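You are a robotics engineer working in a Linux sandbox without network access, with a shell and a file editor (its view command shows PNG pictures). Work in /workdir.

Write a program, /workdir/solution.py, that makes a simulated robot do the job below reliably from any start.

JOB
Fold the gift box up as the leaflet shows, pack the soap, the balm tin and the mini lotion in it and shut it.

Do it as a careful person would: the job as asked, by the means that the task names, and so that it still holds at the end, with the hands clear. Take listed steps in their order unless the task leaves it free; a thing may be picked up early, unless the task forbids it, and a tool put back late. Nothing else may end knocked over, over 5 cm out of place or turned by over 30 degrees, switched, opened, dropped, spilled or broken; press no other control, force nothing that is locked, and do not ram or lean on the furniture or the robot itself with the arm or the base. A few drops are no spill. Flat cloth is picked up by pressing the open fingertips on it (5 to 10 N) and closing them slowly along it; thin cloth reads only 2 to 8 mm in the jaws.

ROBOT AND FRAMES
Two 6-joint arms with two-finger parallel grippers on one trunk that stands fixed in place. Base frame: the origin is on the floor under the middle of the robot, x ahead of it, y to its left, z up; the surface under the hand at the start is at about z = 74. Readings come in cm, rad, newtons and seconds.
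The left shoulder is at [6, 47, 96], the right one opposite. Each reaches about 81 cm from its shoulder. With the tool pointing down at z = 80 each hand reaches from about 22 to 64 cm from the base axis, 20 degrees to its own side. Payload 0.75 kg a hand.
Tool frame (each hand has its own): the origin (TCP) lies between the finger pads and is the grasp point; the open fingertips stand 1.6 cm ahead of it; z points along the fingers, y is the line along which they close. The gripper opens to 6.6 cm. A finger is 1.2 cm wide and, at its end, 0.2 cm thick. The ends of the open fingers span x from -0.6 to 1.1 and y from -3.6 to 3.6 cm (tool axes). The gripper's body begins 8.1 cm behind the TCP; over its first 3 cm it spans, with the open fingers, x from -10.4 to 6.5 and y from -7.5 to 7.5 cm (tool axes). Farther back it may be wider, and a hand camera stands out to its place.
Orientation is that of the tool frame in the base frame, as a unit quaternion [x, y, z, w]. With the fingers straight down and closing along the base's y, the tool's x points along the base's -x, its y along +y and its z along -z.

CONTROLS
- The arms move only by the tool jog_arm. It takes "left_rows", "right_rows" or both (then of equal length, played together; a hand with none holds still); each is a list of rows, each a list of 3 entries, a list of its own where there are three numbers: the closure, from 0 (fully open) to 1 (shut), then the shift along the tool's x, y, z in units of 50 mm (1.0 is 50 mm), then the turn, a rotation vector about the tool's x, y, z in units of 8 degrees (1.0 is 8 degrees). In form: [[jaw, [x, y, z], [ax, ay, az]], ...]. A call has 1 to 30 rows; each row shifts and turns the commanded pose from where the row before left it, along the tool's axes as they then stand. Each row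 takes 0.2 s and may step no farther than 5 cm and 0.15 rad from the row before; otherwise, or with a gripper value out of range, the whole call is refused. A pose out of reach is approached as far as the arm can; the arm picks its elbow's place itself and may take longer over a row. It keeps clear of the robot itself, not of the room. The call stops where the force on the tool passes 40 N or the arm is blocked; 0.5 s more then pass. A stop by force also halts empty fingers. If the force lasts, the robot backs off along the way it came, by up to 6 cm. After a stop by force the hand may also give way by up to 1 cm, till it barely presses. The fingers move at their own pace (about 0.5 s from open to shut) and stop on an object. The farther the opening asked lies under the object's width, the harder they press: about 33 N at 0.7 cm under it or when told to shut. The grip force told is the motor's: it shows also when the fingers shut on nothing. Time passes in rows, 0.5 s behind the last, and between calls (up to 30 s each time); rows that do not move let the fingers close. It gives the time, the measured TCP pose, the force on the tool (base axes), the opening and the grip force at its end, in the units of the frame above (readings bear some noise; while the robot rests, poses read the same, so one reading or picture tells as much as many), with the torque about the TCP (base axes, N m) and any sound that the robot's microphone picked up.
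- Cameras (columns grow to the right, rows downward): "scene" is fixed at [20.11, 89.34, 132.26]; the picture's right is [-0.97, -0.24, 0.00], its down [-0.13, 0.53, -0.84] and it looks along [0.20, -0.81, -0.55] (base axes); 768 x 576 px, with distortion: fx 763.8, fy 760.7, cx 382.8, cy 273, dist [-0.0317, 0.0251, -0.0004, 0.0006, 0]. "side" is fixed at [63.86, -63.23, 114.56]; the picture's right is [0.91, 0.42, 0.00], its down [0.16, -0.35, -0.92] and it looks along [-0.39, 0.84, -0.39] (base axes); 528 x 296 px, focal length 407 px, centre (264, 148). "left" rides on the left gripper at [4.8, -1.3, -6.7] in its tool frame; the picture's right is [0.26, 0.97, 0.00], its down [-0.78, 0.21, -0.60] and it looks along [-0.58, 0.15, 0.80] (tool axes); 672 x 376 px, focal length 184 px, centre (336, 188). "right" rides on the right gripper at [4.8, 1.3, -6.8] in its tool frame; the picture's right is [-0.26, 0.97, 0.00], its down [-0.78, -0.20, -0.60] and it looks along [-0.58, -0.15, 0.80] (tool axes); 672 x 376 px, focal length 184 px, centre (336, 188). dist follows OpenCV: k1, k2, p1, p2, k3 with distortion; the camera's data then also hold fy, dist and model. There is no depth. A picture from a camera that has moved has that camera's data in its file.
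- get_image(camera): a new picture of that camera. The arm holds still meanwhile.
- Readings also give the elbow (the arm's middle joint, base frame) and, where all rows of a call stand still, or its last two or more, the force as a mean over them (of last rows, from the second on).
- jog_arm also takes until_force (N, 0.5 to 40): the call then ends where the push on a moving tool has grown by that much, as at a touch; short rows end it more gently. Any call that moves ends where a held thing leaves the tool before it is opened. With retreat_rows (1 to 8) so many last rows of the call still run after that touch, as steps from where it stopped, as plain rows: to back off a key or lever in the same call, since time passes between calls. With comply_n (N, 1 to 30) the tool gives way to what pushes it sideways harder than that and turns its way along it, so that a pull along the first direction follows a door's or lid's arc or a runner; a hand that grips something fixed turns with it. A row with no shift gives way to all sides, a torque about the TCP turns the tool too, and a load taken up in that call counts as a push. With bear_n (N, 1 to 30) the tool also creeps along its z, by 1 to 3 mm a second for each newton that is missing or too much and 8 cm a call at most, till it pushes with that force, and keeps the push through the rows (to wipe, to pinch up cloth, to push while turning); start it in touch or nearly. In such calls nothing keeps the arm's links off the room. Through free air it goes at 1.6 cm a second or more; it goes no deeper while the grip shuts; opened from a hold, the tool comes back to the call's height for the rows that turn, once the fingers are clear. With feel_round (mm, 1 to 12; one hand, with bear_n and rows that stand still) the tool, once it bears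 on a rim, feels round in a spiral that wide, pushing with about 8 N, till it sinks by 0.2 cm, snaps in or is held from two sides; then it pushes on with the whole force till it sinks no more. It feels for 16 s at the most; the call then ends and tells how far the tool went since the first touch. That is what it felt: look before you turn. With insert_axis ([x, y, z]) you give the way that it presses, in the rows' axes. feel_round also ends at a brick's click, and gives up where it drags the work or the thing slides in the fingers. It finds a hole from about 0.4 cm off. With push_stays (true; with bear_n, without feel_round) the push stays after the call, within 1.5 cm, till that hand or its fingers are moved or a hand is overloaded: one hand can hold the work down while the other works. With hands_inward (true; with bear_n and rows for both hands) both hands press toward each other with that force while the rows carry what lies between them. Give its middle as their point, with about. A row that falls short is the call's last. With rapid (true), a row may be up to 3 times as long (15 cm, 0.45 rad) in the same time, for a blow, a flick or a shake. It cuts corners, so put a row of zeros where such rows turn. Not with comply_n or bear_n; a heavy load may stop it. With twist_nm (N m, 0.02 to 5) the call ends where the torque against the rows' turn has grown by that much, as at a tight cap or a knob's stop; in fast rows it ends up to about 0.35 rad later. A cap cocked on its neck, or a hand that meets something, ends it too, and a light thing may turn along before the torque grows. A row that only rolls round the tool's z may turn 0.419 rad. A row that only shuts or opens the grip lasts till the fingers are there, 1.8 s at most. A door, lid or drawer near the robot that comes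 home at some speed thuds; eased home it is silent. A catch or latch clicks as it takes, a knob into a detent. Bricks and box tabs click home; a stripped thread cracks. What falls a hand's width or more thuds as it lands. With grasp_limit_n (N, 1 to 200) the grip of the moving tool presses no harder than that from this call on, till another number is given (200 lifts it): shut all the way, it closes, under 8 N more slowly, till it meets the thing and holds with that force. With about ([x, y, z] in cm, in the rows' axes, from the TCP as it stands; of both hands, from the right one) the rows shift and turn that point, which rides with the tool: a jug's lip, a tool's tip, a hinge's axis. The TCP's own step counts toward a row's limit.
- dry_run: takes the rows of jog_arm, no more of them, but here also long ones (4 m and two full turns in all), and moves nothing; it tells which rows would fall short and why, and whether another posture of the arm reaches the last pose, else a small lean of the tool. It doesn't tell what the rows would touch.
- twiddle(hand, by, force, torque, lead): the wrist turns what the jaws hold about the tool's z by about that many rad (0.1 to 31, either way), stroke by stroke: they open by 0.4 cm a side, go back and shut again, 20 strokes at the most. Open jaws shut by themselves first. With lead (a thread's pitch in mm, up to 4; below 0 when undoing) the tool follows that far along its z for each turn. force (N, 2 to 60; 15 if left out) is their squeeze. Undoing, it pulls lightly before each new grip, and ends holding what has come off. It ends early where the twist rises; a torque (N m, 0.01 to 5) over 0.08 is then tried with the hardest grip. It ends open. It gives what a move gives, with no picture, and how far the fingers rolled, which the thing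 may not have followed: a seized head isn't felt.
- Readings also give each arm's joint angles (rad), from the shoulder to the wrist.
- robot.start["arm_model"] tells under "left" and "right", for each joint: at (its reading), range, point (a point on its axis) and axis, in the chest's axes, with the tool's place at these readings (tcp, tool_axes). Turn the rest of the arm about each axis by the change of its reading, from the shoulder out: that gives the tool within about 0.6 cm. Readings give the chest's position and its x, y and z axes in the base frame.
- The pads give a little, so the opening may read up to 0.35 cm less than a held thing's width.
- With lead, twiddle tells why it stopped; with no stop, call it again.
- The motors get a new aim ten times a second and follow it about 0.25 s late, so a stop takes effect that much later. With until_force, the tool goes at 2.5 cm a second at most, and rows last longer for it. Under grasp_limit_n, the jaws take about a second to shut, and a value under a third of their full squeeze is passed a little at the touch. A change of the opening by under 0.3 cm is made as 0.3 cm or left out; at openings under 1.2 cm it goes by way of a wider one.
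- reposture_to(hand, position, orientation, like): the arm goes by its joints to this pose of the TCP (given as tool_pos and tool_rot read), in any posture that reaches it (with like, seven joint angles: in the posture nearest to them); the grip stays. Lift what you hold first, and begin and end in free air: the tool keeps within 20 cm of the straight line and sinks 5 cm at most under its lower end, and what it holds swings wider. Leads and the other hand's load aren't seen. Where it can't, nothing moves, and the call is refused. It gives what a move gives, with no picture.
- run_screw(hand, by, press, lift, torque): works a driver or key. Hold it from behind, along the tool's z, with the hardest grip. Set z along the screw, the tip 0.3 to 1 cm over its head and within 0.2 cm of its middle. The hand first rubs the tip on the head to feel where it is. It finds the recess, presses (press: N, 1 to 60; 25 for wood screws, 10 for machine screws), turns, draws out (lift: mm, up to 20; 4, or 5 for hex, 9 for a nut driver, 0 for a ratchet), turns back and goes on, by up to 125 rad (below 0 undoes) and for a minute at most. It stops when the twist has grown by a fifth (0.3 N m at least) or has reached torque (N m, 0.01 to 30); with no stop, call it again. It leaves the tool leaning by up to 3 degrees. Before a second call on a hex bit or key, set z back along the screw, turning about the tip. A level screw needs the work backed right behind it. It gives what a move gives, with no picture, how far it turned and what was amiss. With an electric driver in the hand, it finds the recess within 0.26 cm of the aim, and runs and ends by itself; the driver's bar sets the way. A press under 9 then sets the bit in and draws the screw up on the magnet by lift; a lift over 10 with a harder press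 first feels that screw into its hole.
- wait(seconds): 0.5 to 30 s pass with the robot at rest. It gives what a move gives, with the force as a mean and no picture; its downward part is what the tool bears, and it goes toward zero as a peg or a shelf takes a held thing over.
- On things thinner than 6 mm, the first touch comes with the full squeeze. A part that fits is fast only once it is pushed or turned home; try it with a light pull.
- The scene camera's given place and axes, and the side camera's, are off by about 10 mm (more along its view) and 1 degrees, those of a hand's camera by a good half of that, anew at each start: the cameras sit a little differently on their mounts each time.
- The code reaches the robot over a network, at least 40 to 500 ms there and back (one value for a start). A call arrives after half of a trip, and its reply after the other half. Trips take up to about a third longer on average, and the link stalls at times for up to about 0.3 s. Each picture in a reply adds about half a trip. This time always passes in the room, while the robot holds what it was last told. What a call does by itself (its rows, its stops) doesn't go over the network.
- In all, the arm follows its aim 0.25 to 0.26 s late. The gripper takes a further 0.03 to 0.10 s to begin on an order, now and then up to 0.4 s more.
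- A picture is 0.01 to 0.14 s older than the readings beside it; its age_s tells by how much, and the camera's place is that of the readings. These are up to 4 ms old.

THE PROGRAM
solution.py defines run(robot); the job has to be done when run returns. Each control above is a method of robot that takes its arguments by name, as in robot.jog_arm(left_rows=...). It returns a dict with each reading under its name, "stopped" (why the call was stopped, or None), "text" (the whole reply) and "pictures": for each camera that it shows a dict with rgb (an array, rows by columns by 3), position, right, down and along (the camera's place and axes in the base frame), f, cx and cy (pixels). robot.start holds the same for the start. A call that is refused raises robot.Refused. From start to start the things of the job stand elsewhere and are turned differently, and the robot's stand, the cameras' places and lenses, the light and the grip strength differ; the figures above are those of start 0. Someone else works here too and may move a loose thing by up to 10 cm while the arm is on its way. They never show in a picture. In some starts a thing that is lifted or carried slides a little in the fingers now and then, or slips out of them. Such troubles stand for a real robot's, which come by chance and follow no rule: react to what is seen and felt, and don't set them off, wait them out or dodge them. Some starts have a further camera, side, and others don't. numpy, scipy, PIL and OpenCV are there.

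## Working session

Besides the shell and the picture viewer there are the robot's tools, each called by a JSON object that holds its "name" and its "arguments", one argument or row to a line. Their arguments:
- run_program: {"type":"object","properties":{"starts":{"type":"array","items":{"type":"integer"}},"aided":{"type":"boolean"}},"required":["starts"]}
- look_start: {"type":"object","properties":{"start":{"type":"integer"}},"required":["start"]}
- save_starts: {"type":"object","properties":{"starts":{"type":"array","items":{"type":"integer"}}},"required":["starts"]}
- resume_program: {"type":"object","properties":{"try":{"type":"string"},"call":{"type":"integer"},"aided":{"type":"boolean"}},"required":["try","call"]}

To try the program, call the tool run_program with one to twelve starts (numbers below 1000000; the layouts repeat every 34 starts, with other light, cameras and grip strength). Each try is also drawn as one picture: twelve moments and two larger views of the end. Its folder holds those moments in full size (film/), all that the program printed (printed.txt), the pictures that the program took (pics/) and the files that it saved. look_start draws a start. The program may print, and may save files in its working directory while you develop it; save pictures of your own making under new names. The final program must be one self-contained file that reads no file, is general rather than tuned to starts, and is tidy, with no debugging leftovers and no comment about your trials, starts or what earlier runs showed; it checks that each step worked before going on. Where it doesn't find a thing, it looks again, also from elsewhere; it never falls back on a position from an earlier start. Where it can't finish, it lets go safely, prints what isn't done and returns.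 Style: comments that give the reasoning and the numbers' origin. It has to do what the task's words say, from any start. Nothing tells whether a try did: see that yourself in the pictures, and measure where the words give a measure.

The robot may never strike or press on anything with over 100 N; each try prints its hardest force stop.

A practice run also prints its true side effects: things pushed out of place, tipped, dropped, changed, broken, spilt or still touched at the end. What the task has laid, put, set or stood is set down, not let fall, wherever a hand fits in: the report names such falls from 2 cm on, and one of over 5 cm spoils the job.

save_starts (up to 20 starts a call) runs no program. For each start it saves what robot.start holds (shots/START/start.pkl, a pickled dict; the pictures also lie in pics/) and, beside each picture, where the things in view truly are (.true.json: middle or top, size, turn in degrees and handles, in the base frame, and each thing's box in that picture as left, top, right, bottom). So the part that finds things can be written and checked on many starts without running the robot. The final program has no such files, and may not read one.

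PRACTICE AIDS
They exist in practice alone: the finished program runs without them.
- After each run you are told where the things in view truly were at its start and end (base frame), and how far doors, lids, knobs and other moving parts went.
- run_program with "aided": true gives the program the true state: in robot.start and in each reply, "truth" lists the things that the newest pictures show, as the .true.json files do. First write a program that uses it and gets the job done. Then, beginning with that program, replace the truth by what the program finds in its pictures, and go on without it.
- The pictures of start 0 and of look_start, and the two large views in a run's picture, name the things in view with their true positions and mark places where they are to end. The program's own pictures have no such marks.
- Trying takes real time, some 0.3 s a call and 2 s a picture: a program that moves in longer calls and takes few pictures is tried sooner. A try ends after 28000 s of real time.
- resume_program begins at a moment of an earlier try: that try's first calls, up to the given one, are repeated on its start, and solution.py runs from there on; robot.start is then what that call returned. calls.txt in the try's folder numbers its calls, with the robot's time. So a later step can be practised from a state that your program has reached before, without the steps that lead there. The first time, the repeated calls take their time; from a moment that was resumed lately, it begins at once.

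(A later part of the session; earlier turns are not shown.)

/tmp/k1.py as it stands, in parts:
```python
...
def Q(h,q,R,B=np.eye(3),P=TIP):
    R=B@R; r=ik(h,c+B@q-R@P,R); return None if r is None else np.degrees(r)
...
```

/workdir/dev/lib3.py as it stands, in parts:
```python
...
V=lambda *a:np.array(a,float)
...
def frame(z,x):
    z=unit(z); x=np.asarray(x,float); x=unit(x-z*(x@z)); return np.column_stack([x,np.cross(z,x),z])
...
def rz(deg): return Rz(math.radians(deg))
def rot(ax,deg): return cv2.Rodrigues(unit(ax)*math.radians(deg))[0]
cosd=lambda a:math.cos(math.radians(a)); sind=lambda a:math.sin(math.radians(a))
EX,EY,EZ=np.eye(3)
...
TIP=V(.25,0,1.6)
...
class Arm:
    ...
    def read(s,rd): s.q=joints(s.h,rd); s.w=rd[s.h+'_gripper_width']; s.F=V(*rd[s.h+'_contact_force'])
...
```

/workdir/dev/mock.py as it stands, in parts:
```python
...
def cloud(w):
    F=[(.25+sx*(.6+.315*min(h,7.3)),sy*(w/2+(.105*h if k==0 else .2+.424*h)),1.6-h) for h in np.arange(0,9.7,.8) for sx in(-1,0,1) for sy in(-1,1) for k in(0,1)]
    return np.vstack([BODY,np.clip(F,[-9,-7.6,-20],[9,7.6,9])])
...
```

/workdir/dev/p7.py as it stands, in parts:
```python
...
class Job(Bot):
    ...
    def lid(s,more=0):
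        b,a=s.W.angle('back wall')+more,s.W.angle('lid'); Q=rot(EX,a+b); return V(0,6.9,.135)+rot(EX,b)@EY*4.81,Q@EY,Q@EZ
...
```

```bash
cd /workdir; cat dev/vis.py; cat dev/kin.py
```

```text
CARD=.27; TABLE=74.
def mirrored(p): return p+[(-x,y) for x,y in p[::-1]]
PANELS={'base':(None,None,None,mirrored([(8.65,-6.9),(8.65,6.9)]))}
for _n,_g in(('far',1),('near',-1)):
    _m=lambda p:[(_g*x,y) for x,y in p]
    PANELS[_n+' side']=('base',(_g*8.65,0),(0,-_g),_m([(8.65,-6.57),(13.41,-6.57),(13.41,6.57),(8.65,6.57)]))
    PANELS[_n+' front ear']=(_n+' side',(0,-6.57),(-1,0),_m([(8.88,-6.57),(13.2,-6.57),(13.2,-10.7),(12.25,-12.45),(8.88,-12.45)]))
    PANELS[_n+' back ear']=(_n+' side',(0,6.57),(1,0),_m([(8.88,6.57),(13.2,6.57),(13.2,10.2),(12.2,12.05),(8.88,12.05)]))
PANELS['front wall']=('base',(0,-6.9),(-1,0),mirrored([(8.6,-6.9),(8.6,-11.72)]))
PANELS['wall top']=('front wall',(0,-11.72),(-1,0),mirrored([(8.4,-11.72),(8.4,-12.4)]))
PANELS['inner wall']=('wall top',(0,-12.4),(-1,0),mirrored([(8.35,-12.4),(8.05,-16.9)]))
PANELS['back wall']=('base',(0,6.9),(1,0),mirrored([(8.5,6.9),(8.5,11.71)]))
PANELS['lid']=('back wall',(0,11.71),(1,0),mirrored([(8.2,11.71),(8.2,24.5)]))
for _n,_g in(('far',1),('near',-1)):
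    PANELS[_n+' wing']=('lid',(_g*8.17,0),(0,-_g),[(_g*x,y) for x,y in[(8.17,12.36),(9.3,12.7),(10.2,13.55),(11.17,14.88),(12.1,16.7),(12.1,22.27),(8.17,23.65)]])
PANELS['flap']=('lid',(0,24.5),(1,0),mirrored([(7.66,24.5),(6.46,28.34)]))
def project(cam,P):
    d=(P-cam['p'])@cam['R']; z=np.maximum(d[...,2],.3); x,y=d[...,0]/z,d[...,1]/z
    if 'dist' in cam:
        k1,k2,p1,p2,k3=cam['dist']; r=np.minimum(x*x+y*y,1); g=1+k1*r+k2*r*r+k3*r**3
        x,y=x*g+2*p1*x*y+p2*(r+2*x*x),y*g+p1*(r+2*y*y)+2*p2*x*y
    return np.stack([cam['cx']+cam['f']*x,cam['cy']+cam.get('fy',cam['f'])*y],-1)
def camera(pic):
    cam=dict(pic); cam['p']=V(*pic['position']); u,_,v=np.linalg.svd(np.column_stack([pic['right'],pic['down'],pic['along']])); cam['R']=u@v
    return cam
HINGES=[n for n in PANELS if n!='base']
def chain(n): return [] if n=='base' else chain(PANELS[n][0])+[n]
def _rim():
    rows=[]
    for k,(n,(_,_,_,poly)) in enumerate(PANELS.items()):
        poly=np.array(poly,float); mid=poly.mean(0)
        for a,b in zip(poly,np.roll(poly,-1,0)):
            L=np.linalg.norm(b-a); t=(b-a)/L; out=V(t[1],-t[0]); out*=np.sign(out@(a-mid))
            m=int(L/.45)
            rows+=[[k,*(a+(b-a)*(i+.5)/m),0,*t,0,*out,0] for i in range(m)]
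    rows=np.array(rows); return rows[:,0].astype(int),rows[:,1:4],rows[:,4:7],rows[:,7:10]
OWNER,RIM,ALONG,OUT=_rim()
MOVES=np.array([[h in chain(n) for h in HINGES] for n in PANELS])
def unfold(c,B,angles):
    """each panel's rotation and shift from the flat blank's mid-plane into the base frame"""
    T={'base':(B,c+B[:,2]*CARD/2)}
    for n,a in zip(HINGES,angles):
        parent,o,axis,_=PANELS[n]; R,t=T[parent]; o=V(*o,0); Q=rot(V(*axis,0),a); T[n]=(R@Q,t+R@(o-Q@o))
    return T
def solids(T):
    return [np.array([(x,y,z) for x,y in PANELS[n][3] for z in(-CARD/2,CARD/2)])@R.T+t for n,(R,t) in T.items()]
def prepare(cam):
    im=cam['rgb'].astype(np.float32); r,g,b=im[...,0],im[...,1],im[...,2]
    cam['chan']=np.dstack([r-g,(r-g)/(r+g+b+12),g]); return cam
def silhouette(cam,T):
    mask=np.zeros(cam['rgb'].shape[:2],np.uint8)
    for P in solids(T):
        if ((P-cam['p'])@cam['R'][:,2]).min()<1:
            hull=P[::2]; dense=np.concatenate([np.linspace(a,b,12) for a,b in zip(hull,np.roll(hull,-1,0))]); P=dense[(dense-cam['p'])@cam['R'][:,2]>1]
            if len(P)<3: continue
        cv2.fillConvexPoly(mask,cv2.convexHull((project(cam,P).clip(-8e3,8e3)*4).astype(np.int32)),1,shift=2)
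    return mask
def edges(cam,T,reach):
    Rs=np.array([R for R,_ in T.values()])[OWNER]; ts=np.array([t for _,t in T.values()])[OWNER]
    turn=lambda v:np.einsum('nij,nj->ni',Rs,v)
    P=turn(RIM)+ts; uv=project(cam,P); t=project(cam,P+.05*turn(ALONG))-uv
    n=t[:,::-1]*V(1,-1); n/=np.linalg.norm(n,axis=1,keepdims=True)+1e-9
    n*=np.sign(((project(cam,P+.05*turn(OUT))-uv)*n).sum(1))[:,None]
    face=Rs[:,:,2]*CARD/2; P=P+face*np.sign(((project(cam,P+face)-uv)*n).sum(1))[:,None]; uv=project(cam,P)
    mask=silhouette(cam,T); H,W=mask.shape
    ok=((P-cam['p'])@cam['R'][:,2]>3)&(uv.min(1)>4)&(uv[:,0]<W-5)&(uv[:,1]<H-5)
    for d in(2.2,4,max(4,reach*.6)):
        q=np.rint(uv+n*d).astype(int); ok&=mask[q[:,1].clip(0,H-1),q[:,0].clip(0,W-1)]==0
    i=np.flatnonzero(ok)
    if not len(i): return i,P[i],uv[i],n[i],np.zeros(0),np.zeros(0,bool)
    P,uv,n=P[i],uv[i],n[i]; s=np.arange(-reach-3,reach+3.1)
    q=(uv[:,None]+s[None,:,None]*n[:,None]).astype(np.float32); prof=cv2.remap(cam['chan'],q[...,0],q[...,1],cv2.INTER_LINEAR,borderMode=cv2.BORDER_REPLICATE)
    lin,red,green=prof[...,0],prof[...,1],prof[...,2]
    good=(red[:,:-6]>.2)&(red[:,6:]<.12)&(green[:,6:]>45)&(red[:,5:-1]<.14)
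    drop=(lin[:,2:-4]-lin[:,4:-2])*good*np.exp(-.5*(s[3:-3]/reach)**2)
    k=drop.argmax(1); r=np.arange(len(i)); found=drop[r,k]>6
    win=lin[r[:,None],k[:,None]+np.arange(7)]; fall=np.maximum(win[:,:-1]-win[:,1:],0)
    off=s[k+3]+(fall*np.arange(-2.5,3)).sum(1)/(fall.sum(1)+1e-6)
    return i,P,uv,n,off,found
def slopes(cam,P,n):
    """pixels along n per cm of each point's motion"""
    uv=project(cam,P); return np.stack([((project(cam,P+.01*e)-uv)*n).sum(1)/.01 for e in np.eye(3)],1)
def turn(w): return Rot.from_rotvec(w).as_matrix()
class World:
    """state: per arm 6 joint offsets, 3 shift, 6 mount; scene camera 6; box 6; hinges 14; the picture's own 6"""
    AT={'left':0,'right':15,'scene':30}; BOX=36; FOLD=42; OWN=56
    def __init__(s,start):
        arm=np.r_[np.radians([1.5,1.2,1.5,3.5,2,2.5]),.25,.25,.4,[.45]*3,[.009]*3]
        s.x=np.zeros(62); s.x[s.BOX+2]=TABLE
        s.P=np.diag(np.r_[arm,arm,[1.2]*3,[.015]*3,3,3,.02,.001,.001,.1,[.1]*14,[1]*6]**2); s.mount={}; s.tuning=True
        for h in{'left','right'}&set(start.get('pictures',())):
            cam=camera(start['pictures'][h]); p,R=fk(h,joints(h,start)); s.mount[h]=((cam['p']-p)@R,R.T@cam['R'])
    @property
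    def c(s): return s.x[s.BOX:s.BOX+3].copy()
    @property
    def yaw(s): return math.degrees(s.x[s.BOX+5])
    def angle(s,n): return s.x[s.FOLD+HINGES.index(n)]
    def expect(s,i,value,spread):
        if value is not None: s.x[i]=value
        s.P[i,:]=0; s.P[:,i]=0; s.P[i,i]=spread**2
    def fold(s,n,value,spread): s.expect(s.FOLD+HINGES.index(n),value,spread)
    def moved(s,cm,deg,c=None,yaw=None):
        for k in(0,1): s.expect(s.BOX+k,None if c is None else c[k],cm)
        s.expect(s.BOX+5,None if yaw is None else math.radians(yaw),math.radians(deg))
    def frames(s,x=None):
        x=s.x if x is None else x; b=x[s.BOX:s.FOLD]
        return unfold(b[:3],turn(V(b[3],b[4],0))@Rz(b[5]),x[s.FOLD:s.OWN])
    def place(s,cam,x):
        """the camera where the state puts it, and how its place and turn depend on the state"""
        h=cam['name']; i=s.AT[h]; A=np.zeros((6,len(x))); A[:,s.OWN:]=np.eye(6)
        if h=='scene':
            p,R=cam['p0']+x[i:i+3],turn(x[i+3:i+6])@cam['R0']; A[:,i:i+6]=np.eye(6)
        else:
            t,Q,J=fk(h,cam['q']+x[i:i+6],True); m,M=s.mount[h]; r=Q@(m+x[i+9:i+12]); p,R=t+x[i+6:i+9]+r,Q@turn(x[i+12:i+15])@M
            J[:3]+=np.cross(J[3:].T,r).T; A[:,i:i+6]=J; A[:3,i+6:i+9]=np.eye(3); A[:3,i+9:i+12]=Q; A[3:,i+12:i+15]=Q
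        return dict(cam,p=p+x[s.OWN:s.OWN+3],R=turn(x[s.OWN+3:])@R),A
    def view(s,name,reply):
        cam=prepare(camera(reply['pictures'][name])); cam.update(name=name,p0=cam['p'],R0=cam['R'])
        if name!='scene': m,M=s.mount[name]; R=cam['R']@M.T; cam['q']=ik(name,cam['p']-R@m,R)
        s.x[s.OWN:]=0
        return s.place(cam,s.x)[0]
    def fit(s,cam,reaches=(14,9,6,4,3,2)):
        own=V(.07,.07,.07,.002,.002,.002)*(.3 if cam['name']=='scene' else 1)
        for k in range(6): s.expect(s.OWN+k,0,own[k])
        free=np.arange(0 if s.tuning else s.BOX,len(s.x)); x=s.x.copy(); W=np.linalg.inv(s.P[np.ix_(free,free)])
        for reach in reaches:
            cam,A=s.place(cam,x); T=s.frames(x); i,P,uv,n,off,ok=edges(cam,T,reach)
            if ok.sum()<20: return 0
            tried=len(i); i,P,n,off=i[ok],P[ok],n[ok],off[ok]; G=slopes(cam,P,n)
            J=-np.c_[G,np.cross(P-cam['p'],G)]@A; J[:,s.BOX:s.FOLD]=np.c_[G,np.cross(P-x[s.BOX:s.BOX+3],G)]
            for k,h in enumerate(HINGES):
                R,t=T[h]; _,o,axis,_=PANELS[h]
                J[:,s.FOLD+k]=MOVES[OWNER[i],k]*(np.cross(P-t-R@V(*o,0),G)@R@V(*axis,0))*math.pi/180
            J=J[:,free]; d=np.zeros(len(free)); noise=max(.5,reach/4)
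            for _ in range(5):
                w=1/(1+((off-J@d)/noise/1.5)**2)/(2*noise)**2; H=J.T@(J*w[:,None])+W; d=np.linalg.solve(H,J.T@(w*off)-W@(x-s.x)[free])
            x[free]+=d
        good=np.abs(off-J@d)<1; s.seen=np.bincount(OWNER[i[good]],minlength=len(PANELS)); s.share=good.sum()/len(good); s.tried=tried
        s.cam=s.place(cam,x)[0]
        if good.sum()<20 or s.share<.7: return 0
        s.x=x; s.P[np.ix_(free,free)]=np.linalg.inv(H)
        return good.sum()
    def misfit(s,cam,x):
        """red outside the card's outline plus table inside it, in pixels"""
        mask=silhouette(cam,s.frames(x))>0; red,green=cam['chan'][...,1],cam['chan'][...,2]
        return np.count_nonzero(np.where(mask,(red<.12)&(green>45),red>.2))
    def sweep(s,cam,name,angles):
        k=s.FOLD+HINGES.index(name); x=s.x.copy(); cost=[]
        for x[k] in angles: cost.append(s.misfit(cam,x)+abs(x[k]-s.x[k])*.5)
        s.x[k]=angles[int(np.argmin(cost))]
    def find_blank(s,cam):
        """the blank's outline, slid and turned over a map of the red on the table"""
        step=.5; xs,ys=np.arange(0,90,step),np.arange(-35,75,step); G=np.stack([*np.meshgrid(xs,ys),np.full((len(ys),len(xs)),TABLE+CARD)],-1)
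        uv=project(cam,G).astype(np.float32); chan=cv2.remap(cam['chan'],uv[...,0],uv[...,1],cv2.INTER_LINEAR)
        vote=(chan[...,1]>.2).astype(np.float32)-((chan[...,1]<.12)&(chan[...,2]>45)); best=(0,)
        for yaw in range(-180,180,3):
            shape=np.zeros((131,131),np.uint8)
            for *_,poly in PANELS.values(): cv2.fillConvexPoly(shape,np.rint((np.array(poly)@rz(yaw)[:2,:2].T/step+65)*8).astype(np.int32),1,shift=3)
            score=cv2.filter2D(vote,-1,2.*shape-cv2.dilate(shape,np.ones((7,7))),borderType=cv2.BORDER_CONSTANT)/shape.sum(); k=np.unravel_index(score.argmax(),score.shape)
            if score[k]>best[0]: best=(score[k],G[k],yaw)
        if best[0]<.4: return False
        s.moved(3,6,best[1],best[2]); return s.fit(cam,(30,20,12,8,5,3,2))>80
L1=math.hypot(30,6); A1=math.atan2(6,30); L2=30.0; L3=19.98
SH={'left':V(6,47,96),'right':V(6,-47,96)}
SG={'left':V(-1,1,1,-1,1,-1),'right':V(1,1,1,1,1,1)}
R0=np.array([[0,0,1],[0,1,0],[-1,0,0.]])
def Rx(a): c,s=math.cos(a),math.sin(a); return np.array([[1,0,0],[0,c,-s],[0,s,c]])
def Ry(a): c,s=math.cos(a),math.sin(a); return np.array([[c,0,s],[0,1,0],[-s,0,c]])
def Rz(a): c,s=math.cos(a),math.sin(a); return np.array([[c,-s,0],[s,c,0],[0,0,1]])
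def fk(h,q,jac=False):
    A=Rz(q[0]); el=SH[h]+A@V(L1*math.sin(q[1]+A1),0,L1*math.cos(q[1]+A1))
    F=A@Ry(q[1]+q[2]-math.pi/2); w=el+L2*F[:,0]; G=F@Rx(q[3]); H=G@Ry(q[4]); R=H@Rx(q[5])@R0; p=w+L3*R[:,2]
    if not jac: return p,R
    ax=[V(0,0,1),A[:,1],A[:,1],F[:,0],G[:,1],H[:,0]]; pt=[SH[h],SH[h],el,w,w,w]
    return p,R,np.array([np.r_[np.cross(a,p-o),a] for a,o in zip(ax,pt)]).T
def ik(h,p,R,like=None):
    w=p-L3*R[:,2]-SH[h]; r=math.hypot(w[0],w[1]); d=math.hypot(r,w[2])
    if d>L1+L2-1e-3: return None
    q0=math.atan2(w[1],w[0]); q1=math.atan2(r,w[2])-math.acos((L1*L1+d*d-L2*L2)/(2*L1*d))-A1
    q2=math.pi-math.acos((L1*L1+L2*L2-d*d)/(2*L1*L2))+A1
    M=(Rz(q0)@Ry(q1+q2-math.pi/2)).T@R@R0.T
    q4=math.acos(np.clip(M[0,0],-1,1)); q3=math.atan2(M[1,0],-M[2,0]); q5=math.atan2(M[0,1],M[0,2])
    q=V(q0,q1,q2,q3,q4,q5)
    if like is not None:
        wr=lambda a:(a+math.pi)%(2*math.pi)-math.pi
        alt=V(q0,q1,q2,wr(q3+math.pi),-q4,wr(q5+math.pi))
        if np.abs(alt-like).sum()<np.abs(q-like).sum(): q=alt
    return q
def joints(h,rd): return V(*rd[h+'_joint angles'])[[0,1,3,4,5,6]]*SG[h]
```

```bash
cd /workdir; cat dev/mock.py; cat dev/mk.sh dev/mk2.sh dev/lg; for e in 18 24 25 26 27; do echo "--- e$e"; cat dev/e$e.py; done; cat /tmp/k1.py /tmp/k2.py /tmp/s1.py /tmp/s2.py
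```

```text
"""offline kinematic check: python3 dev/mock.py start [start..]; prints margins that are small"""
import sys,os,pickle,math,numpy as np; sys.path.insert(0,'/workdir/dev')
os.chdir('/workdir')
from geom import truth
from scipy.spatial import cKDTree
from scipy.spatial.transform import Rotation as Rot
def boxpts(x0,x1,y0,y1,h0,h1,d=1.2):
    g=[np.linspace(a,b,max(2,int(abs(b-a)/d)+2)) for a,b in((x0,x1),(y0,y1),(h0,h1))]
    P=np.stack(np.meshgrid(*g),-1).reshape(-1,3); m=np.zeros(len(P),bool)
    for i in range(3): m|=(P[:,i]==g[i][0])|(P[:,i]==g[i][-1])
    P=P[m]; P[:,2]=1.6-P[:,2]; return P
BODY=np.vstack([boxpts(-3,3.5,-7.6,7.6,9.7,13),boxpts(4.8,6.5,-2.2,2.2,8.2,10.5),boxpts(-11,-6,-2.2,2.2,11.2,16),boxpts(-3.5,3.5,-3.5,3.5,13,24)])
def cloud(w):
    F=[(.25+sx*(.6+.315*min(h,7.3)),sy*(w/2+(.105*h if k==0 else .2+.424*h)),1.6-h) for h in np.arange(0,9.7,.8) for sx in(-1,0,1) for sy in(-1,1) for k in(0,1)]
    return np.vstack([BODY,np.clip(F,[-9,-7.6,-20],[9,7.6,9])])
src=open('solution.py').read().replace("open('log.txt','w')","open('/tmp/mocklog.txt','w')").replace('cv2.imwrite(name+','cv2.imwrite("/tmp/"+name+')
verbose='-v' in sys.argv
for st in [a for a in sys.argv[1:] if a[0]!='-']:
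    M={}; exec(src,M); T=truth(int(st)); start=pickle.load(open(f'shots/{st}/start.pkl','rb')); start['truth']=list(T.values()); bots=[]; trace={'left':[],'right':[]}
    oi=M['Bot'].__init__; oa=M['Arm'].aim; og=M['Bot'].go
    def init(s,r): bots.append(s); oi(s,r)
    def aim(s,q):
        n=len(s.rows); oa(s,q); trace[s.h]+=[(q,s.jaw)]*(len(s.rows)-n); top[s.h]=max(top.get(s.h,0),s.qc[1])
    top={}
    def go(s,tag=None,*a,**k):
        n=max(map(len,trace.values())); m={}
        def mn(k,v): m[k]=min(m.get(k,99),v)
        for i in range(n):
            C={}
            for A in(s.L,s.R):
                t=trace[A.h]; q,j=t[min(i,len(t)-1)] if t else (A.qd,A.jaw); p,R=A.pose(q); c=C[A.h]=p+cloud(6.6*(1-j))@R.T; h=A.h[0]
                if not t: continue
                mn(h+'ext',60.6-np.linalg.norm(p-19.98*R[:,2]-M['SH'][A.h])); mn(h+'q4',math.degrees(min(q[4],2.2-q[4]))/10); mn(h+'q35',(175-math.degrees(np.abs(q[[3,5]]).max()))/5)
                mn(h+'plat',np.maximum(c[:,0]-17,c[:,2]-83.3).min()); mn(h+'tab',c[:len(BODY),2].min()-74)
                if not getattr(s,'packing',0):
                    for n_ in('soap','balm tin','mini lotion','parts board'):
                        it=T.get(n_)
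                        if it: e=np.abs((c-it['centre'])@M['rz'](it['yaw']))-np.array(it['size'])/2; mn(h+n_[:4],np.linalg.norm(np.maximum(e,0),axis=1).min()+.5)
                l=c[c[:,1]>-5]; 
                if len(l): mn(h+'leaf',((max(58,s.c[0]+18)+(l[:,2]-74)*.7-l[:,0])*.82).min())
            dd=cKDTree(C['left']).query(C['right'])[0]
            if dd.min()<m.get('gg',99): where=(f'{i}/{n}',((C['right'][dd.argmin()]-s.c)@s.B).round())
            mn('gg',dd.min())
        for t in trace.values(): t.clear()
        for h in top: m[h[0]+'q1']=70-math.degrees(top[h])
        top.clear()
        bad={k:round(float(v),1) for k,v in m.items() if v<(2 if not verbose else 4)}
        if bad: print(st,s.calls,tag,bad,*(where if 'gg' in bad else ()))
        og(s,tag,*a,**k)
    def see(s,name,*a):
        s.W.share=1; s.adopt(); return 200
    def find(w,cam):
        b=T['gift box']; w.moved(1,1,b['centre'],b['yaw']); return True
    M['Bot'].see=see; M['World'].find_blank=find; M['World'].fit=lambda *a:200; M['Bot'].__init__=init; M['Arm'].aim=aim; M['Bot'].go=go
    class Robot:
        def jog_arm(r,**k):
            b=bots[0]; d=dict(start); d['stopped']=None; d['text']=''; d['t']=0
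            for A in(b.L,b.R):
                p,R=M['fk'](A.h,A.qd); q=A.qd*M['SG'][A.h]
                d[A.h+'_joint angles']=[q[0],q[1],0,*q[2:]]; d[A.h+'_tool_pos']=p; d[A.h+'_tool_rot']=Rot.from_matrix(R).as_quat(); d[A.h+'_gripper_width']=6.6*(1-A.jaw)
            if hasattr(b,'c'): T['gift box']['centre']=list(b.c); T['gift box']['yaw']=math.degrees(math.atan2(b.B[1,0],b.B[0,0]))
            return d
        def get_image(r,camera): return {'pictures':{camera:start['pictures']['scene']}}
        def wait(r,**k): return r.jog_arm()
    r=Robot(); r.start=start
    try: M['run'](r)
    except Exception as e:
        import traceback; print(st,'EXC',e,[f.name+':'+str(f.lineno) for f in traceback.extract_tb(e.__traceback__)][1:4])
#!/bin/bash
# mk.sh exp.py : build solution.py from the dev library and an experiment
cd /workdir; python3 - "$@" <<'EOP'
import sys,re,base64,pickle,numpy as np
s=open('dev/lib3.py').read().replace('#KIN',open('dev/kin.py').read()).replace('#VIS',open('dev/vis.py').read())+''.join(open(f).read() for f in sys.argv[1:])
for p in re.findall(r"restore\('([^']+)'\)",s):
    s=s.replace("pickle.load(open(path,'rb'))","pickle.loads(__import__('base64').b64decode(%r))"%base64.b64encode(open(p,'rb').read()).decode())
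open('solution.py','w').write(s)
EOP
#!/bin/bash
# mk2.sh lib exp x y yaw : mock with the box put there
cd /workdir; dev/mk.sh $1 $2; sed -i "s/\(b.restore('[^']*')\)/\1; b.W.moved(1,1,V($3,$4),$5); b.adopt()/" solution.py; python3 dev/mock.py 33 $6; rm -f w*.pkl; dev/mk.sh $1 $2
#!/bin/bash
# lg [n] : last run's log, constant angles left out
cat ${2:-$(/workdir/dev/L)}/log.txt | sed -E 's/(fbe|ffe|nbe|nfe|fs|ns|fw)=(8[7-9]|9[0-2]) //g; s/iw=(9[7-9]|10[0-2]) //; s/wt=(7[7-9]|8[0-2]) //' | tail -n ${1:-200} | cut -c1-260
--- e18
def run(robot):
    b=Job(robot); L,R=b.L,b.R; b.survey(); b.drag(40,21,5)
    b.hold(R,-1,-6,lean(-20,-42,x=-EY),22); b.check('left')
    b.side('far_side',lean(12,25,x=-EY),-2,1)
    L.travel(b.c+b.B@V(-13.5,9,7),b.B@lean(-9,36,x=-EY),TIP,0)
    b.side('near_side',lean(-9,36,x=-EY),-1,2)
    b.hold(R,0,-14,lean(-5,-42,x=-EY),22); b.check('left')
    for sg,e,lx,ly in((-1,1,-10,0),(1,1,15,10),(1,-1,5,15),(-1,-1,-5,14)):
        b.ear(L,sg,e,lean(lx,ly,x=-EY)); n='far' if sg>0 else 'near'; b.check('left',**{n+'_side':(67,6),n+('_back' if e>0 else '_front')+'_ear':(88,8,0,100)})
    b.check('scene')
--- e24
def run(robot):
    b=Job(robot); L,R=b.L,b.R; b.restore('runs/035_start33/w109.pkl')
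    b.hold(R,3,-15.3,lean(-3,-42,x=-EY),18)
    b.check('left',near_side=(85,4),far_side=(85,4),near_front_ear=(-5,5),near_back_ear=(-5,5))
    for sg,e in((1,1),(-1,1),(-1,-1),(1,-1)):
        b.ear(sg,e); n='far' if sg>0 else 'near'; b.check('left',**{n+'_side':(80,6),n+('_back' if e>0 else '_front')+'_ear':(85,8,0,100)})
    b.tilt_front(); b.check('right',front_wall=(2,6))
--- e25
def run(robot):
    b=Job(robot); L,R=b.L,b.R; b.restore('runs/037_start33/w155.pkl')
    if not R.force.any(): b.hold(R,5.5,-15,lean(0,-40,x=-EY),18)
    b.tilt_front(); b.up(R,12); R.travel(V(36,-8,88),R.goal[1],TIP); b.go(); b.carry(L,39,12,0); b.check('left',1,3,front_wall=(30,8),near_side=(82,4))
    b.hold(L,0,3,lean(3,38,x=-EY),20); b.roll(); b.up(L,9); b.go(); b.check('left',front_wall=(90,3),wall_top=(90,3),inner_wall=(90,3),near_side=(88,3),far_side=(88,3))
--- e26
def run(robot):
    b=Job(robot); L,R=b.L,b.R; b.restore('runs/038_start33/w167.pkl')
    b.hold(L,0,4.3,lean(3,38,x=-EY),20); b.roll(); b.up(L,12); b.go(); b.regrip(); b.slide(R,42,13,5)
    b.check('left',1,3,front_wall=(90,1),wall_top=(80,2),inner_wall=(100,2),near_side=(90,1),far_side=(90,1),near_front_ear=(90,1),far_front_ear=(90,1))
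    b.lid_up(); b.slide(R,45,13,22); b.check('left',1,3,back_wall=(50,6),lid=(0,3))
    b.wing(1); b.check('left',back_wall=(50,4),far_wing=(88,8)); b.wing(-1); b.slide(R,41,14,5); b.check('left',1,3,back_wall=(50,4),near_wing=(88,8)); b.flap(); b.check('left',back_wall=(40,6),flap=(82,8))
    b.let_go(R); b.check('left',back_wall=(40,6)); b.shut(); b.dwell(3)
--- e27
def run(robot):
    b=Job(robot); L,R=b.L,b.R; b.restore('runs/041_start33/w210.pkl')
    b.wing(-1,blk=-1); b.slide(R,41,14,5); b.check('left',1,3,back_wall=(45,4),lid=(0,2),near_wing=(88,8)); b.flap(); b.check('left',back_wall=(45,6),lid=(0,2),flap=(62,8))
    b.let_go(R); b.check('left',back_wall=(45,6),lid=(0,2)); b.shut(); b.park(L); b.park(R); b.dwell(3); b.dwell(20); snap(b,'end','scene'); b.show([],'end')
import sys; sys.path.insert(0,'/workdir/dev')
src=open('/workdir/solution.py').read().replace("open('log.txt','w')","open('/tmp/l.txt','w')"); exec(src)
np.set_printoptions(precision=0)
c=V(39,12,74)
def Q(h,q,R,B=np.eye(3),P=TIP):
    R=B@R; r=ik(h,c+B@q-R@P,R); return None if r is None else np.degrees(r)
def lid(b): Qm=rot(EX,b); return V(0,6.9,.135)+Qm@EY*4.81,Qm@EY,Qm@EZ
H,u,n=lid(50)
for k,x,blk in((0,3,1),(0,3,-1),(-20,4.5,1),(-20,4.5,-1),(20,0,1),(20,0,-1)):
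    print('flap',k,x,blk)
    for a in(0,40,80,115):
        d=u*cosd(a)+n*sind(a); print('  ',a,Q('left',H+u*12.79+EX*x+d*.8,frame(-d*cosd(k)+EX*sind(k),-blk*EX)))
for sg in(1,-1):
  for k,blk in((24,1),(24,-1),(45,1),(45,-1)):
    print('wing',sg,k,blk)
    for a in(0,50,100,150):
        d=sg*EX*cosd(a)+n*sind(a); print('  ',a,Q('left',H+u*9.3+sg*EX*8.17+d*2.8,frame(-u*cosd(k)-d*sind(k),-blk*d)))
exec(open('/tmp/k1.py').read().split("H,u,n=lid(50)")[0]); m=open('/workdir/dev/mock.py').read(); exec(m[m.index('def boxpts'):m.index('src=')]); CL=cloud(4)
res=[]
for cx in(42,45):
  for yaw in(0,8,15,22):
   for t in(0,12,20):
    for k in(28,35):
     H,u,n=lid(44); c=V(cx,13,74); B=rz(yaw)@rot(EX,t); c=c+rz(yaw)@V(0,-7,0)-B@V(0,-7,0); r=Q('right',V(-4,-6.56,2.8),rot(EY,-36)@frame(-EZ,-EX),B)
     out=[]
     for sg in(1,-1):
      l=[]; pl=99
      for a in range(0,151,10):
        d=sg*EX*cosd(a)+n*sind(a); q=H+u*9.2+sg*EX*8.17+d*2.6; R=frame(-u*cosd(k)-d*sind(k),-d); l.append(Q('left',q,R,B)); P=c+(q+(CL-TIP)@R.T)@B.T; pl=min(pl,np.maximum(P[:,0]-17,P[:,2]-83.3).min())
      l=np.array(l); out+=[l[:,4].min(),l[:,4].max(),np.abs(np.diff(l[:,5])).max(),pl]
     res.append([cx,yaw,t,k,r[1],r[4]]+out)
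res=np.array(res); key=np.min([res[:,5]-10,res[:,6]-10,res[:,10]-10,res[:,13]*4],0)
print(res[np.argsort(-key)[:12]])
import sys; sys.path.insert(0,'/workdir/dev')
from sim import *
src=open('/workdir/solution.py').read().replace("b.hold(L,0,4.3,lean(3,38,x=-EY),20); b.roll(); b.up(L,12); b.go(); b.regrip()","R.travel(b.c+b.B@V(-3,-6.56,9),b.B@rot(EY,-36)@frame(-EZ,-EX),TIP,.65); b.go(); b.regrip()")
play(Sim((39,12,0),folds(fs=89,ns=89,ffe=90,nfe=90,fbe=86,nbe=86,fw=90,wt=90,iw=90),mu=(.4,.4)),src,shots=('turn','behind','over','in155','in160','in165','in170','shut','off'),view=((0,0),),at=(0,6,10),scale=9,cols=4)
import sys; sys.path.insert(0,'/workdir/dev')
from sim import *
src=open('/workdir/solution.py').read()+"\ndef run(robot):\n    b=Job(robot); b.see('left'); b.shut()\n"
f=float(sys.argv[1]) if len(sys.argv)>1 else 60
play(Sim((41,14,5),folds(fs=89,ns=89,ffe=90,nfe=90,fbe=86,nbe=86,fw=90,wt=90,iw=90,bw=38,gw=88,nw=88,f=f),mu=(.9,.6),items='in' if len(sys.argv)>2 else None),src,shots='all',view=((0,0),),at=(0,3,9),scale=10,cols=4)
```

View /workdir/pics/leaf.png

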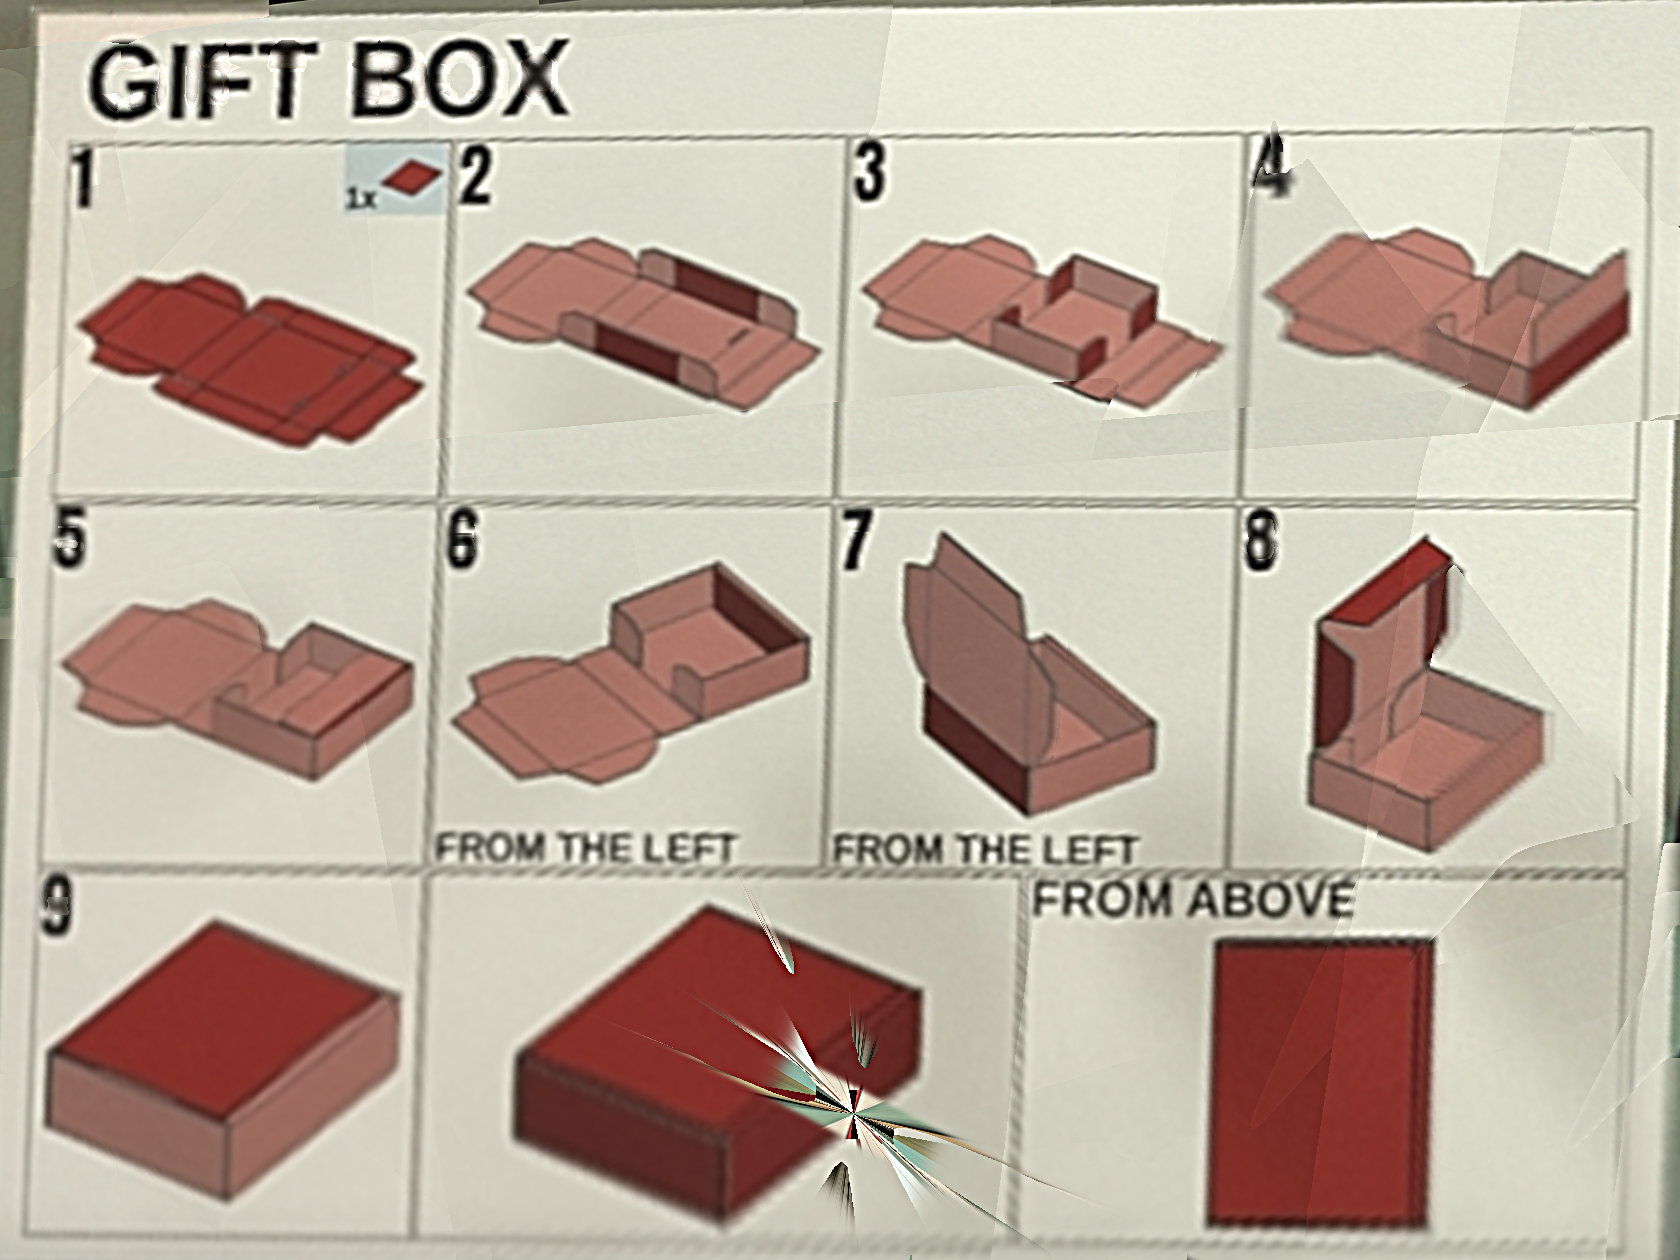

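```bash
cd /workdir; dev/mk.sh dev/p7.py dev/e27.py; cat > /tmp/k2.py <<'E'
exec(open('/tmp/k1.py').read().split("H,u,n=lid(50)")[0]); m=open('/workdir/dev/mock.py').read(); exec(m[m.index('def boxpts'):m.index('src=')]); CL=cloud(4)
res=[]
for cx in(42,45):
 for cy in(11,14):
  for yaw in(0,8,15,22,30):
   for t in(0,12,20,30):
    for k in(28,35):
     H,u,n=lid(44); c=V(cx,cy,74); B=rz(yaw)@rot(EX,t); c=c+rz(yaw)@V(0,-7,0)-B@V(0,-7,0); r=Q('right',V(-4,-6.56,2.8),rot(EY,-36)@frame(-EZ,-EX),B)
     if r is None: continue
     out=[]
     for sg in(1,-1):
      l=[]; pl=99
      for a in range(0,151,10):
        d=sg*EX*cosd(a)+n*sind(a); q=H+u*9.2+sg*EX*8.17+d*2.6; R=frame(-u*cosd(k)-d*sind(k),-d); l.append(Q('left',q,R,B)); P=c+(q+(CL-TIP)@R.T)@B.T; pl=min(pl,np.maximum(P[:,0]-17,P[:,2]-83.3).min())
      if any(x is None for x in l): break
      l=np.array(l); out+=[l[:,4].min(),l[:,4].max(),np.abs(np.diff(l[:,5])).max(),pl]
     else: res.append([cx,cy,yaw,t,k,r[1],r[4]]+out)
res=np.array(res); key=np.min([res[:,6]-10,res[:,7]-10,res[:,11]-10,res[:,14]*4,(70-res[:,5])*3],0)
print('cx cy yaw t k Rq1 Rq4 | far q4min q4max dq5 plat | near')
print(res[np.argsort(-key)[:25]]); print(res[(res[:,3]==0)&(res[:,1]==14)])
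E
python3 /tmp/k2.py; dev/lg 200 runs/041_start33 | sed -n 18,80p
```

```text
cx cy yaw t k Rq1 Rq4 | far q4min q4max dq5 plat | near
[[ 45.  11.  15.  12.  35.  48.  26.  28. 103.   7.  15.  27.  79.  11.   6.]
 [ 42.  14.   8.  20.  35.  48.  25.  38. 118.   9.  15.  26.  90.   5.   8.]
 [ 42.  11.  15.  12.  35.  45.  25.  28.  97.   6.  13.  32.  76.   9.   5.]
 [ 42.  14.  15.  12.  35.  50.  30.  25.  98.   6.  13.  29.  77.  10.   5.]
 [ 45.  14.  22.  12.  35.  52.  25.  29.  95.   6.  15.  35.  75.   7.   6.]
 [ 45.  14.  22.  12.  28.  52.  25.  26.  85.   6.  15.  24.  67.   8.   6.]
 [ 45.  14.  15.  12.  35.  52.  30.  25. 104.   7.  15.  24.  80.  14.   6.]
 [ 42.  14.  22.  12.  35.  49.  24.  30.  90.   5.  12.  39.  72.   5.   5.]
 [ 42.  14.  22.  12.  28.  49.  24.  25.  82.   6.  13.  29.  64.   5.   5.]
 [ 42.  11.   8.  20.  28.  44.  22.  40. 106.   8.  16.  23.  82.   5.   9.]
 [ 45.  14.  30.  12.  35.  52.  22.  35.  86.   5.  12.  44.  69.   4.   5.]
 [ 45.  14.  30.  12.  28.  52.  22.  29.  77.   5.  13.  35.  61.   3.   6.]
 [ 42.  14.   8.  20.  28.  48.  25.  38. 105.   9.  16.  22.  82.   8.   9.]
 [ 42.  11.  15.  12.  28.  45.  25.  25.  88.   6.  14.  21.  68.  10.   6.]
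 [ 42.  11.   8.  12.  35.  47.  32.  24. 107.   7.  14.  20.  82.  17.   6.]
 [ 45.  11.  22.  12.  35.  47.  20.  32.  94.   6.  15.  36.  74.   6.   6.]
 [ 45.  11.  22.  12.  28.  47.  20.  28.  84.   6.  15.  27.  66.   6.   6.]
 [ 42.  11.  22.  12.  35.  45.  20.  33.  89.   5.  12.  41.  71.   5.   5.]
 [ 42.  11.  22.  12.  28.  45.  20.  28.  80.   5.  13.  31.  63.   5.   5.]
 [ 42.  14.  30.  12.  35.  49.  19.  36.  83.   4.  11.  49.  67.   3.   5.]
 [ 42.  14.  30.  12.  28.  49.  19.  30.  74.   5.  11.  40.  58.   2.   5.]
 [ 45.  14.  15.  20.  28.  50.  19.  40. 103.   8.  17.  26.  81.   5.   9.]
 [ 45.  14.  15.  20.  35.  50.  19.  41. 118.   9.  16.  32.  89.   5.   9.]
 [ 42.  14.  15.  20.  28.  47.  19.  39.  97.   7.  15.  30.  78.   5.   8.]
 [ 42.  14.  15.  20.  35.  47.  19.  41. 108.   7.  15.  36.  86.   4.   8.]]
[[ 42.  14.   0.   0.  28.  63.  63.  25. 103. 333.  15.  15.  74. 318.   2.]
 [ 42.  14.   0.   0.  35.  63.  63.  15. 115. 316.  14.   6.  80. 240.   1.]
 [ 42.  14.   8.   0.  28.  58.  54.  17.  92. 324.  13.   5.  67. 235.   2.]
 [ 42.  14.   8.   0.  35.  58.  54.   7. 101. 290.  12.  10.  74.  53.   1.]
 [ 42.  14.  15.   0.  28.  56.  46.  10.  84. 309.  11.   9.  61.  45.   0.]
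 [ 42.  14.  15.   0.  35.  56.  46.   2.  93. 158.  11.  20.  68.  22.  -0.]
 [ 42.  14.  22.   0.  28.  54.  40.   3.  77. 250.  10.  19.  55.  18.  -0.]
 [ 42.  14.  22.   0.  35.  54.  40.   8.  85.  55.  10.  29.  62.  12.  -1.]
 [ 42.  14.  30.   0.  28.  52.  33.   7.  70.  60.   8.  27.  48.   9.  -0.]
 [ 42.  14.  30.   0.  35.  52.  33.  17.  77.  27.   8.  36.  55.   7.  -1.]
 [ 45.  14.   0.   0.  28.  67.  65.  26. 112. 334.  18.  17.  77. 322.   2.]
 [ 45.  14.   8.   0.  28.  62.  55.  19.  97.  32.  15.   7.  70. 276.   2.]
 [ 45.  14.   8.   0.  35.  62.  55.   9. 107.  55.  15.   8.  77.  79.   1.]
 [ 45.  14.  15.   0.  28.  59.  47.  12.  88.  43.  13.   6.  64.  77.   2.]
 [ 45.  14.  15.   0.  35.  59.  47.   1.  97.  78.  13.  17.  71.  29.   1.]
 [ 45.  14.  22.   0.  28.  57.  41.   4.  80. 289.  12.  15.  57.  24.   1.]
 [ 45.  14.  22.   0.  35.  57.  41.   6.  88.  56.  12.  25.  64.  15.  -0.]
 [ 45.  14.  30.   0.  28.  55.  34.   5.  71.  68.  11.  24.  50.  11.  -0.]
 [ 45.  14.  30.   0.  35.  55.  34.  15.  79.  29.  11.  34.  57.   8.  -1.]]
#192 regrip r -4.1,-6.5,3.1 e -0.1,0.1,0.4 F 0,-3,0 w0.8 | 0.3,0.1,-1.3 fbe=86 nbe=86 
#193 carry r -3.9,-6.4,3.1 e 0.1,0.1,0.4 F -2,-6,2 w0.8 | 0.4,0.2,-1.0 fbe=86 nbe=86 
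#194 see left n146 0.95 | 0.0,0.0,-0.2 fbe=86 iw=100 nbe=86 wt=80
#196 tilted l -0.0,32.0,7.9 e -0.0,-0.0,-0.1 F -0,-0,1 r -4.0,-7.4,2.9 e 0.3,0.4,0.3 F 2,4,-1 w0.8 | 0.2,-0.1,0.8 T20 fbe=86 nbe=86 
#197 under l 0.1,25.1,7.9 e 0.1,0.1,-0.1 F 1,1,-2 | 0.2,-0.1,0.8 T20 fbe=86 nbe=86 
#198 up l -0.0,4.0,18.3 e -0.0,-0.1,-0.6 F -3,3,-0 r -3.9,-6.9,3.0 e 0.4,-0.1,0.2 F -3,-6,3 w0.8 | 0.4,-0.1,-0.2 T1 fbe=86 l=11 
#199 dwell | 0.4,-0.1,-0.2 T1 fbe=86 l=11 
#200 rest l 0.0,26.0,23.8 e 0.0,-0.0,-0.2 F 0,-1,-2 r -3.9,-6.7,3.0 e 0.4,0.1,0.3 F -0,-1,3 w0.8 | 0.4,-0.1,-0.2 bw=45 l=11 nbe=86 
#201 carry r -4.3,-6.6,2.9 e 0.0,0.2,0.2 F 4,4,-2 w0.8 | 0.0,0.1,1.0 bw=44 l=11 nbe=86 
#202 see left n289 0.88 bw=51 l=-9 | 0.1,-0.3,-0.0 bw=44 iw=100 l=11 nbe=86 wt=81
#206 grip l 10.8,16.7,10.0 e -0.0,-0.1,-0.1 F 1,1,0 | 0.1,-0.4,-0.0 bw=44 l=-3 nbe=86 
#207 turn l 6.3,16.1,11.1 e 0.3,0.3,0.0 F 3,-4,-0 | 0.4,-0.3,-1.0 T3 bw=44 gw=143 f=-18 nbe=86 
#208 dwell | 0.4,-0.4,-1.0 T3 bw=44 gw=144 f=-17 nbe=86 
#209 rest l 8.1,16.1,20.8 e -0.3,0.0,-0.2 F 1,-0,-1 w2.3 | 0.4,-0.4,-1.0 T3 bw=39 gw=86 f=-7 nbe=86 
#210 see left n131 0.72 fs=93 bw=42 l=-8 gw=93 | 0.2,-0.2,-1.0 T3 bw=39 gw=86 f=-7 iw=100 nbe=86 wt=81
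#212 None l -13.3,21.3,12.0 e 0.0,0.1,1.6 F -1,-2,-2 w4.0 | 0.2,-0.2,-1.0 T3 bw=39 gw=86 f=-7 nbe=86 ["left hand out of reach, approached as far as the arm can: row 1 (row 1: the arm would meet the robot's body; short by 1.7 cm and 0.035 rad)"]
#213 None l -13.3,21.3,12.0 e -2.5,3.2,3.6 F -0,-2,-2 w4.0 | 0.2,-0.2,-1.0 T3 bw=39 gw=86 f=-7 nbe=86 ["left hand out of reach, approached as far as the arm can: row 1 (row 1: the arm would meet the robot's body; short by 2.2 cm and 0.035 rad)"]
#214 grip l -13.3,21.4,11.9 e -2.6,3.2,3.5 F -1,-0,-3 w2.6 | 0.2,-0.2,-1.0 T3 bw=39 gw=86 f=-7 nbe=86 ["left hand out of reach, approached as far as the arm can: row 1 (row 1: the arm would meet the robot's body; short by 2.2 cm and 0.035 rad)"]
#215 turn l -13.3,21.4,11.9 e -7.4,3.9,2.5 F -0,-1,-3 | 0.2,-0.2,-1.0 T3 bw=39 gw=86 f=-7 nbe=86 ["left hand out of reach, approached as far as the arm can: row 1 (row 1: the arm would meet the robot's body; short by 2.8 cm and 0.035 rad)"]
#216 dwell | 0.2,-0.3,-1.0 T3 bw=39 gw=86 f=-7 nbe=86 
#218 rest l -8.3,19.2,19.9 e 0.0,0.6,-1.1 F 0,1,-1 w2.3 | 0.7,-0.7,-2.0 T1 bw=44 gw=86 f=-7 nbe=86 
#219 carry r -4.7,-6.8,3.0 e -0.1,0.1,0.2 F -3,-4,1 w0.8 | -0.2,-0.3,-1.0 bw=44 gw=86 f=-7 nbe=86 
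#220 see left n163 0.78 fs=93 fbe=93 bw=49 l=-8 gw=93 nw=88 | 0.0,-0.0,0.2 bw=44 gw=86 f=-7 iw=100 nbe=86 wt=80
#224 grip l 2.0,20.8,13.2 e -0.0,-0.0,-0.1 F -1,0,3 | 0.0,-0.0,0.2 bw=44 gw=86 f=-4 nbe=86 
#225 turn l 2.6,21.9,6.4 e 0.6,-0.4,0.5 F -3,5,2 | 0.3,-0.1,-0.8 bw=19 gw=86 f=132 nbe=86 
#226 dwell | 0.3,-0.2,-0.8 bw=19 gw=86 f=132 nbe=86 
#227 rest l 1.7,16.1,21.4 e 0.2,-0.2,0.4 F -0,-0,-1 w2.3 | 0.3,-0.1,0.2 bw=19 gw=86 f=79 nbe=86 
#228 see left n81 0.88 fbe=93 bw=41 l=-7 gw=92 nw=88 f=82 | -0.0,-0.2,-0.1 bw=19 gw=86 f=79 iw=100 nbe=86 wt=80
#229 free r -7.7,-6.7,8.9 e -0.1,0.1,-0.1 F -0,1,-2 w2.6 | -0.0,-0.2,-0.1 bw=35 gw=86 f=79 nbe=86 
#230 see left n84 0.87 fbe=93 bw=40 l=-7 gw=92 nw=88 f=83 | -0.0,-0.1,-0.2 bw=35 gw=86 f=79 iw=99 nbe=86 wt=80
#233 behind l 0.1,21.2,9.5 e 0.1,0.1,0.2 F -0,1,2 | -0.0,-0.1,-0.2 bw=35 gw=86 f=79 nbe=86 
#236 hold r -0.0,-6.7,5.1 e -0.0,-0.1,0.1 F -5,-6,25 | -0.0,-0.1,-0.2 bw=35 gw=86 f=79 nbe=86 
#237 over l 0.0,1.5,8.6 e 0.0,-0.1,0.3 F -1,1,4 r -0.0,-6.6,5.1 e -0.0,-0.0,0.2 F -2,-3,23 | -0.0,-0.0,-0.2 bw=90 gw=86 f=79 l=56 nbe=86 
#238 in155 l 0.1,1.4,8.5 e 0.1,0.2,0.7 F -7,8,12 | -0.0,-0.0,-0.2 bw=90 gw=87 f=79 l=57 nbe=86 
#239 in160 l 0.1,1.5,8.4 e 0.1,0.4,1.1 F -10,15,21 | -0.0,-0.0,-0.2 bw=91 gw=87 f=78 l=57 nbe=86 
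#240 in165 l 0.4,1.2,8.4 e 0.4,0.4,1.6 F -12,17,26 | 0.3,-0.1,-0.2 bw=91 gw=87 f=77 l=58 nbe=86 
#241 in170 l 0.6,1.1,8.5 e 0.6,0.4,2.3 F -1,1,1 | 0.5,-0.2,-1.2 bw=90 gw=86 f=78 l=57 nbe=86 ['stopped in row 3 (left hand): the force on the tool passed its limit at 40 N (the readings are from after the stop); the commanded pose is now the measured one']
#242 clear r 0.2,-8.1,8.4 e 0.2,0.9,1.4 F 4,4,-1 | 0.6,-0.2,-0.2 bw=90 gw=86 f=61 l=56 nbe=86 
#243 down l 1.4,0.7,6.9 e 1.4,0.1,1.4 F -2,6,10 r 1.1,-6.1,7.1 e 1.1,-1.1,-0.2 F -2,-10,-4 | 1.3,-0.0,1.8 bw=90 gw=87 f=129 l=73 
#244 shut r -0.2,-4.7,5.3 e -0.2,0.3,0.3 F -2,-1,5 | 0.8,-0.0,1.8 bw=88 gw=88 f=89 l=91 
#245 dwell | 0.8,-0.0,1.8 bw=88 gw=88 f=89 l=91 
#246 off l -0.2,0.7,14.6 e -0.2,0.2,0.6 F 0,-0,-2 | 0.8,-0.0,1.8 bw=88 gw=88 f=89 l=91 nw=-16 
#248 dwell | 0.9,0.2,1.8 bw=86 gw=87 f=92 l=83 nw=-4 
```

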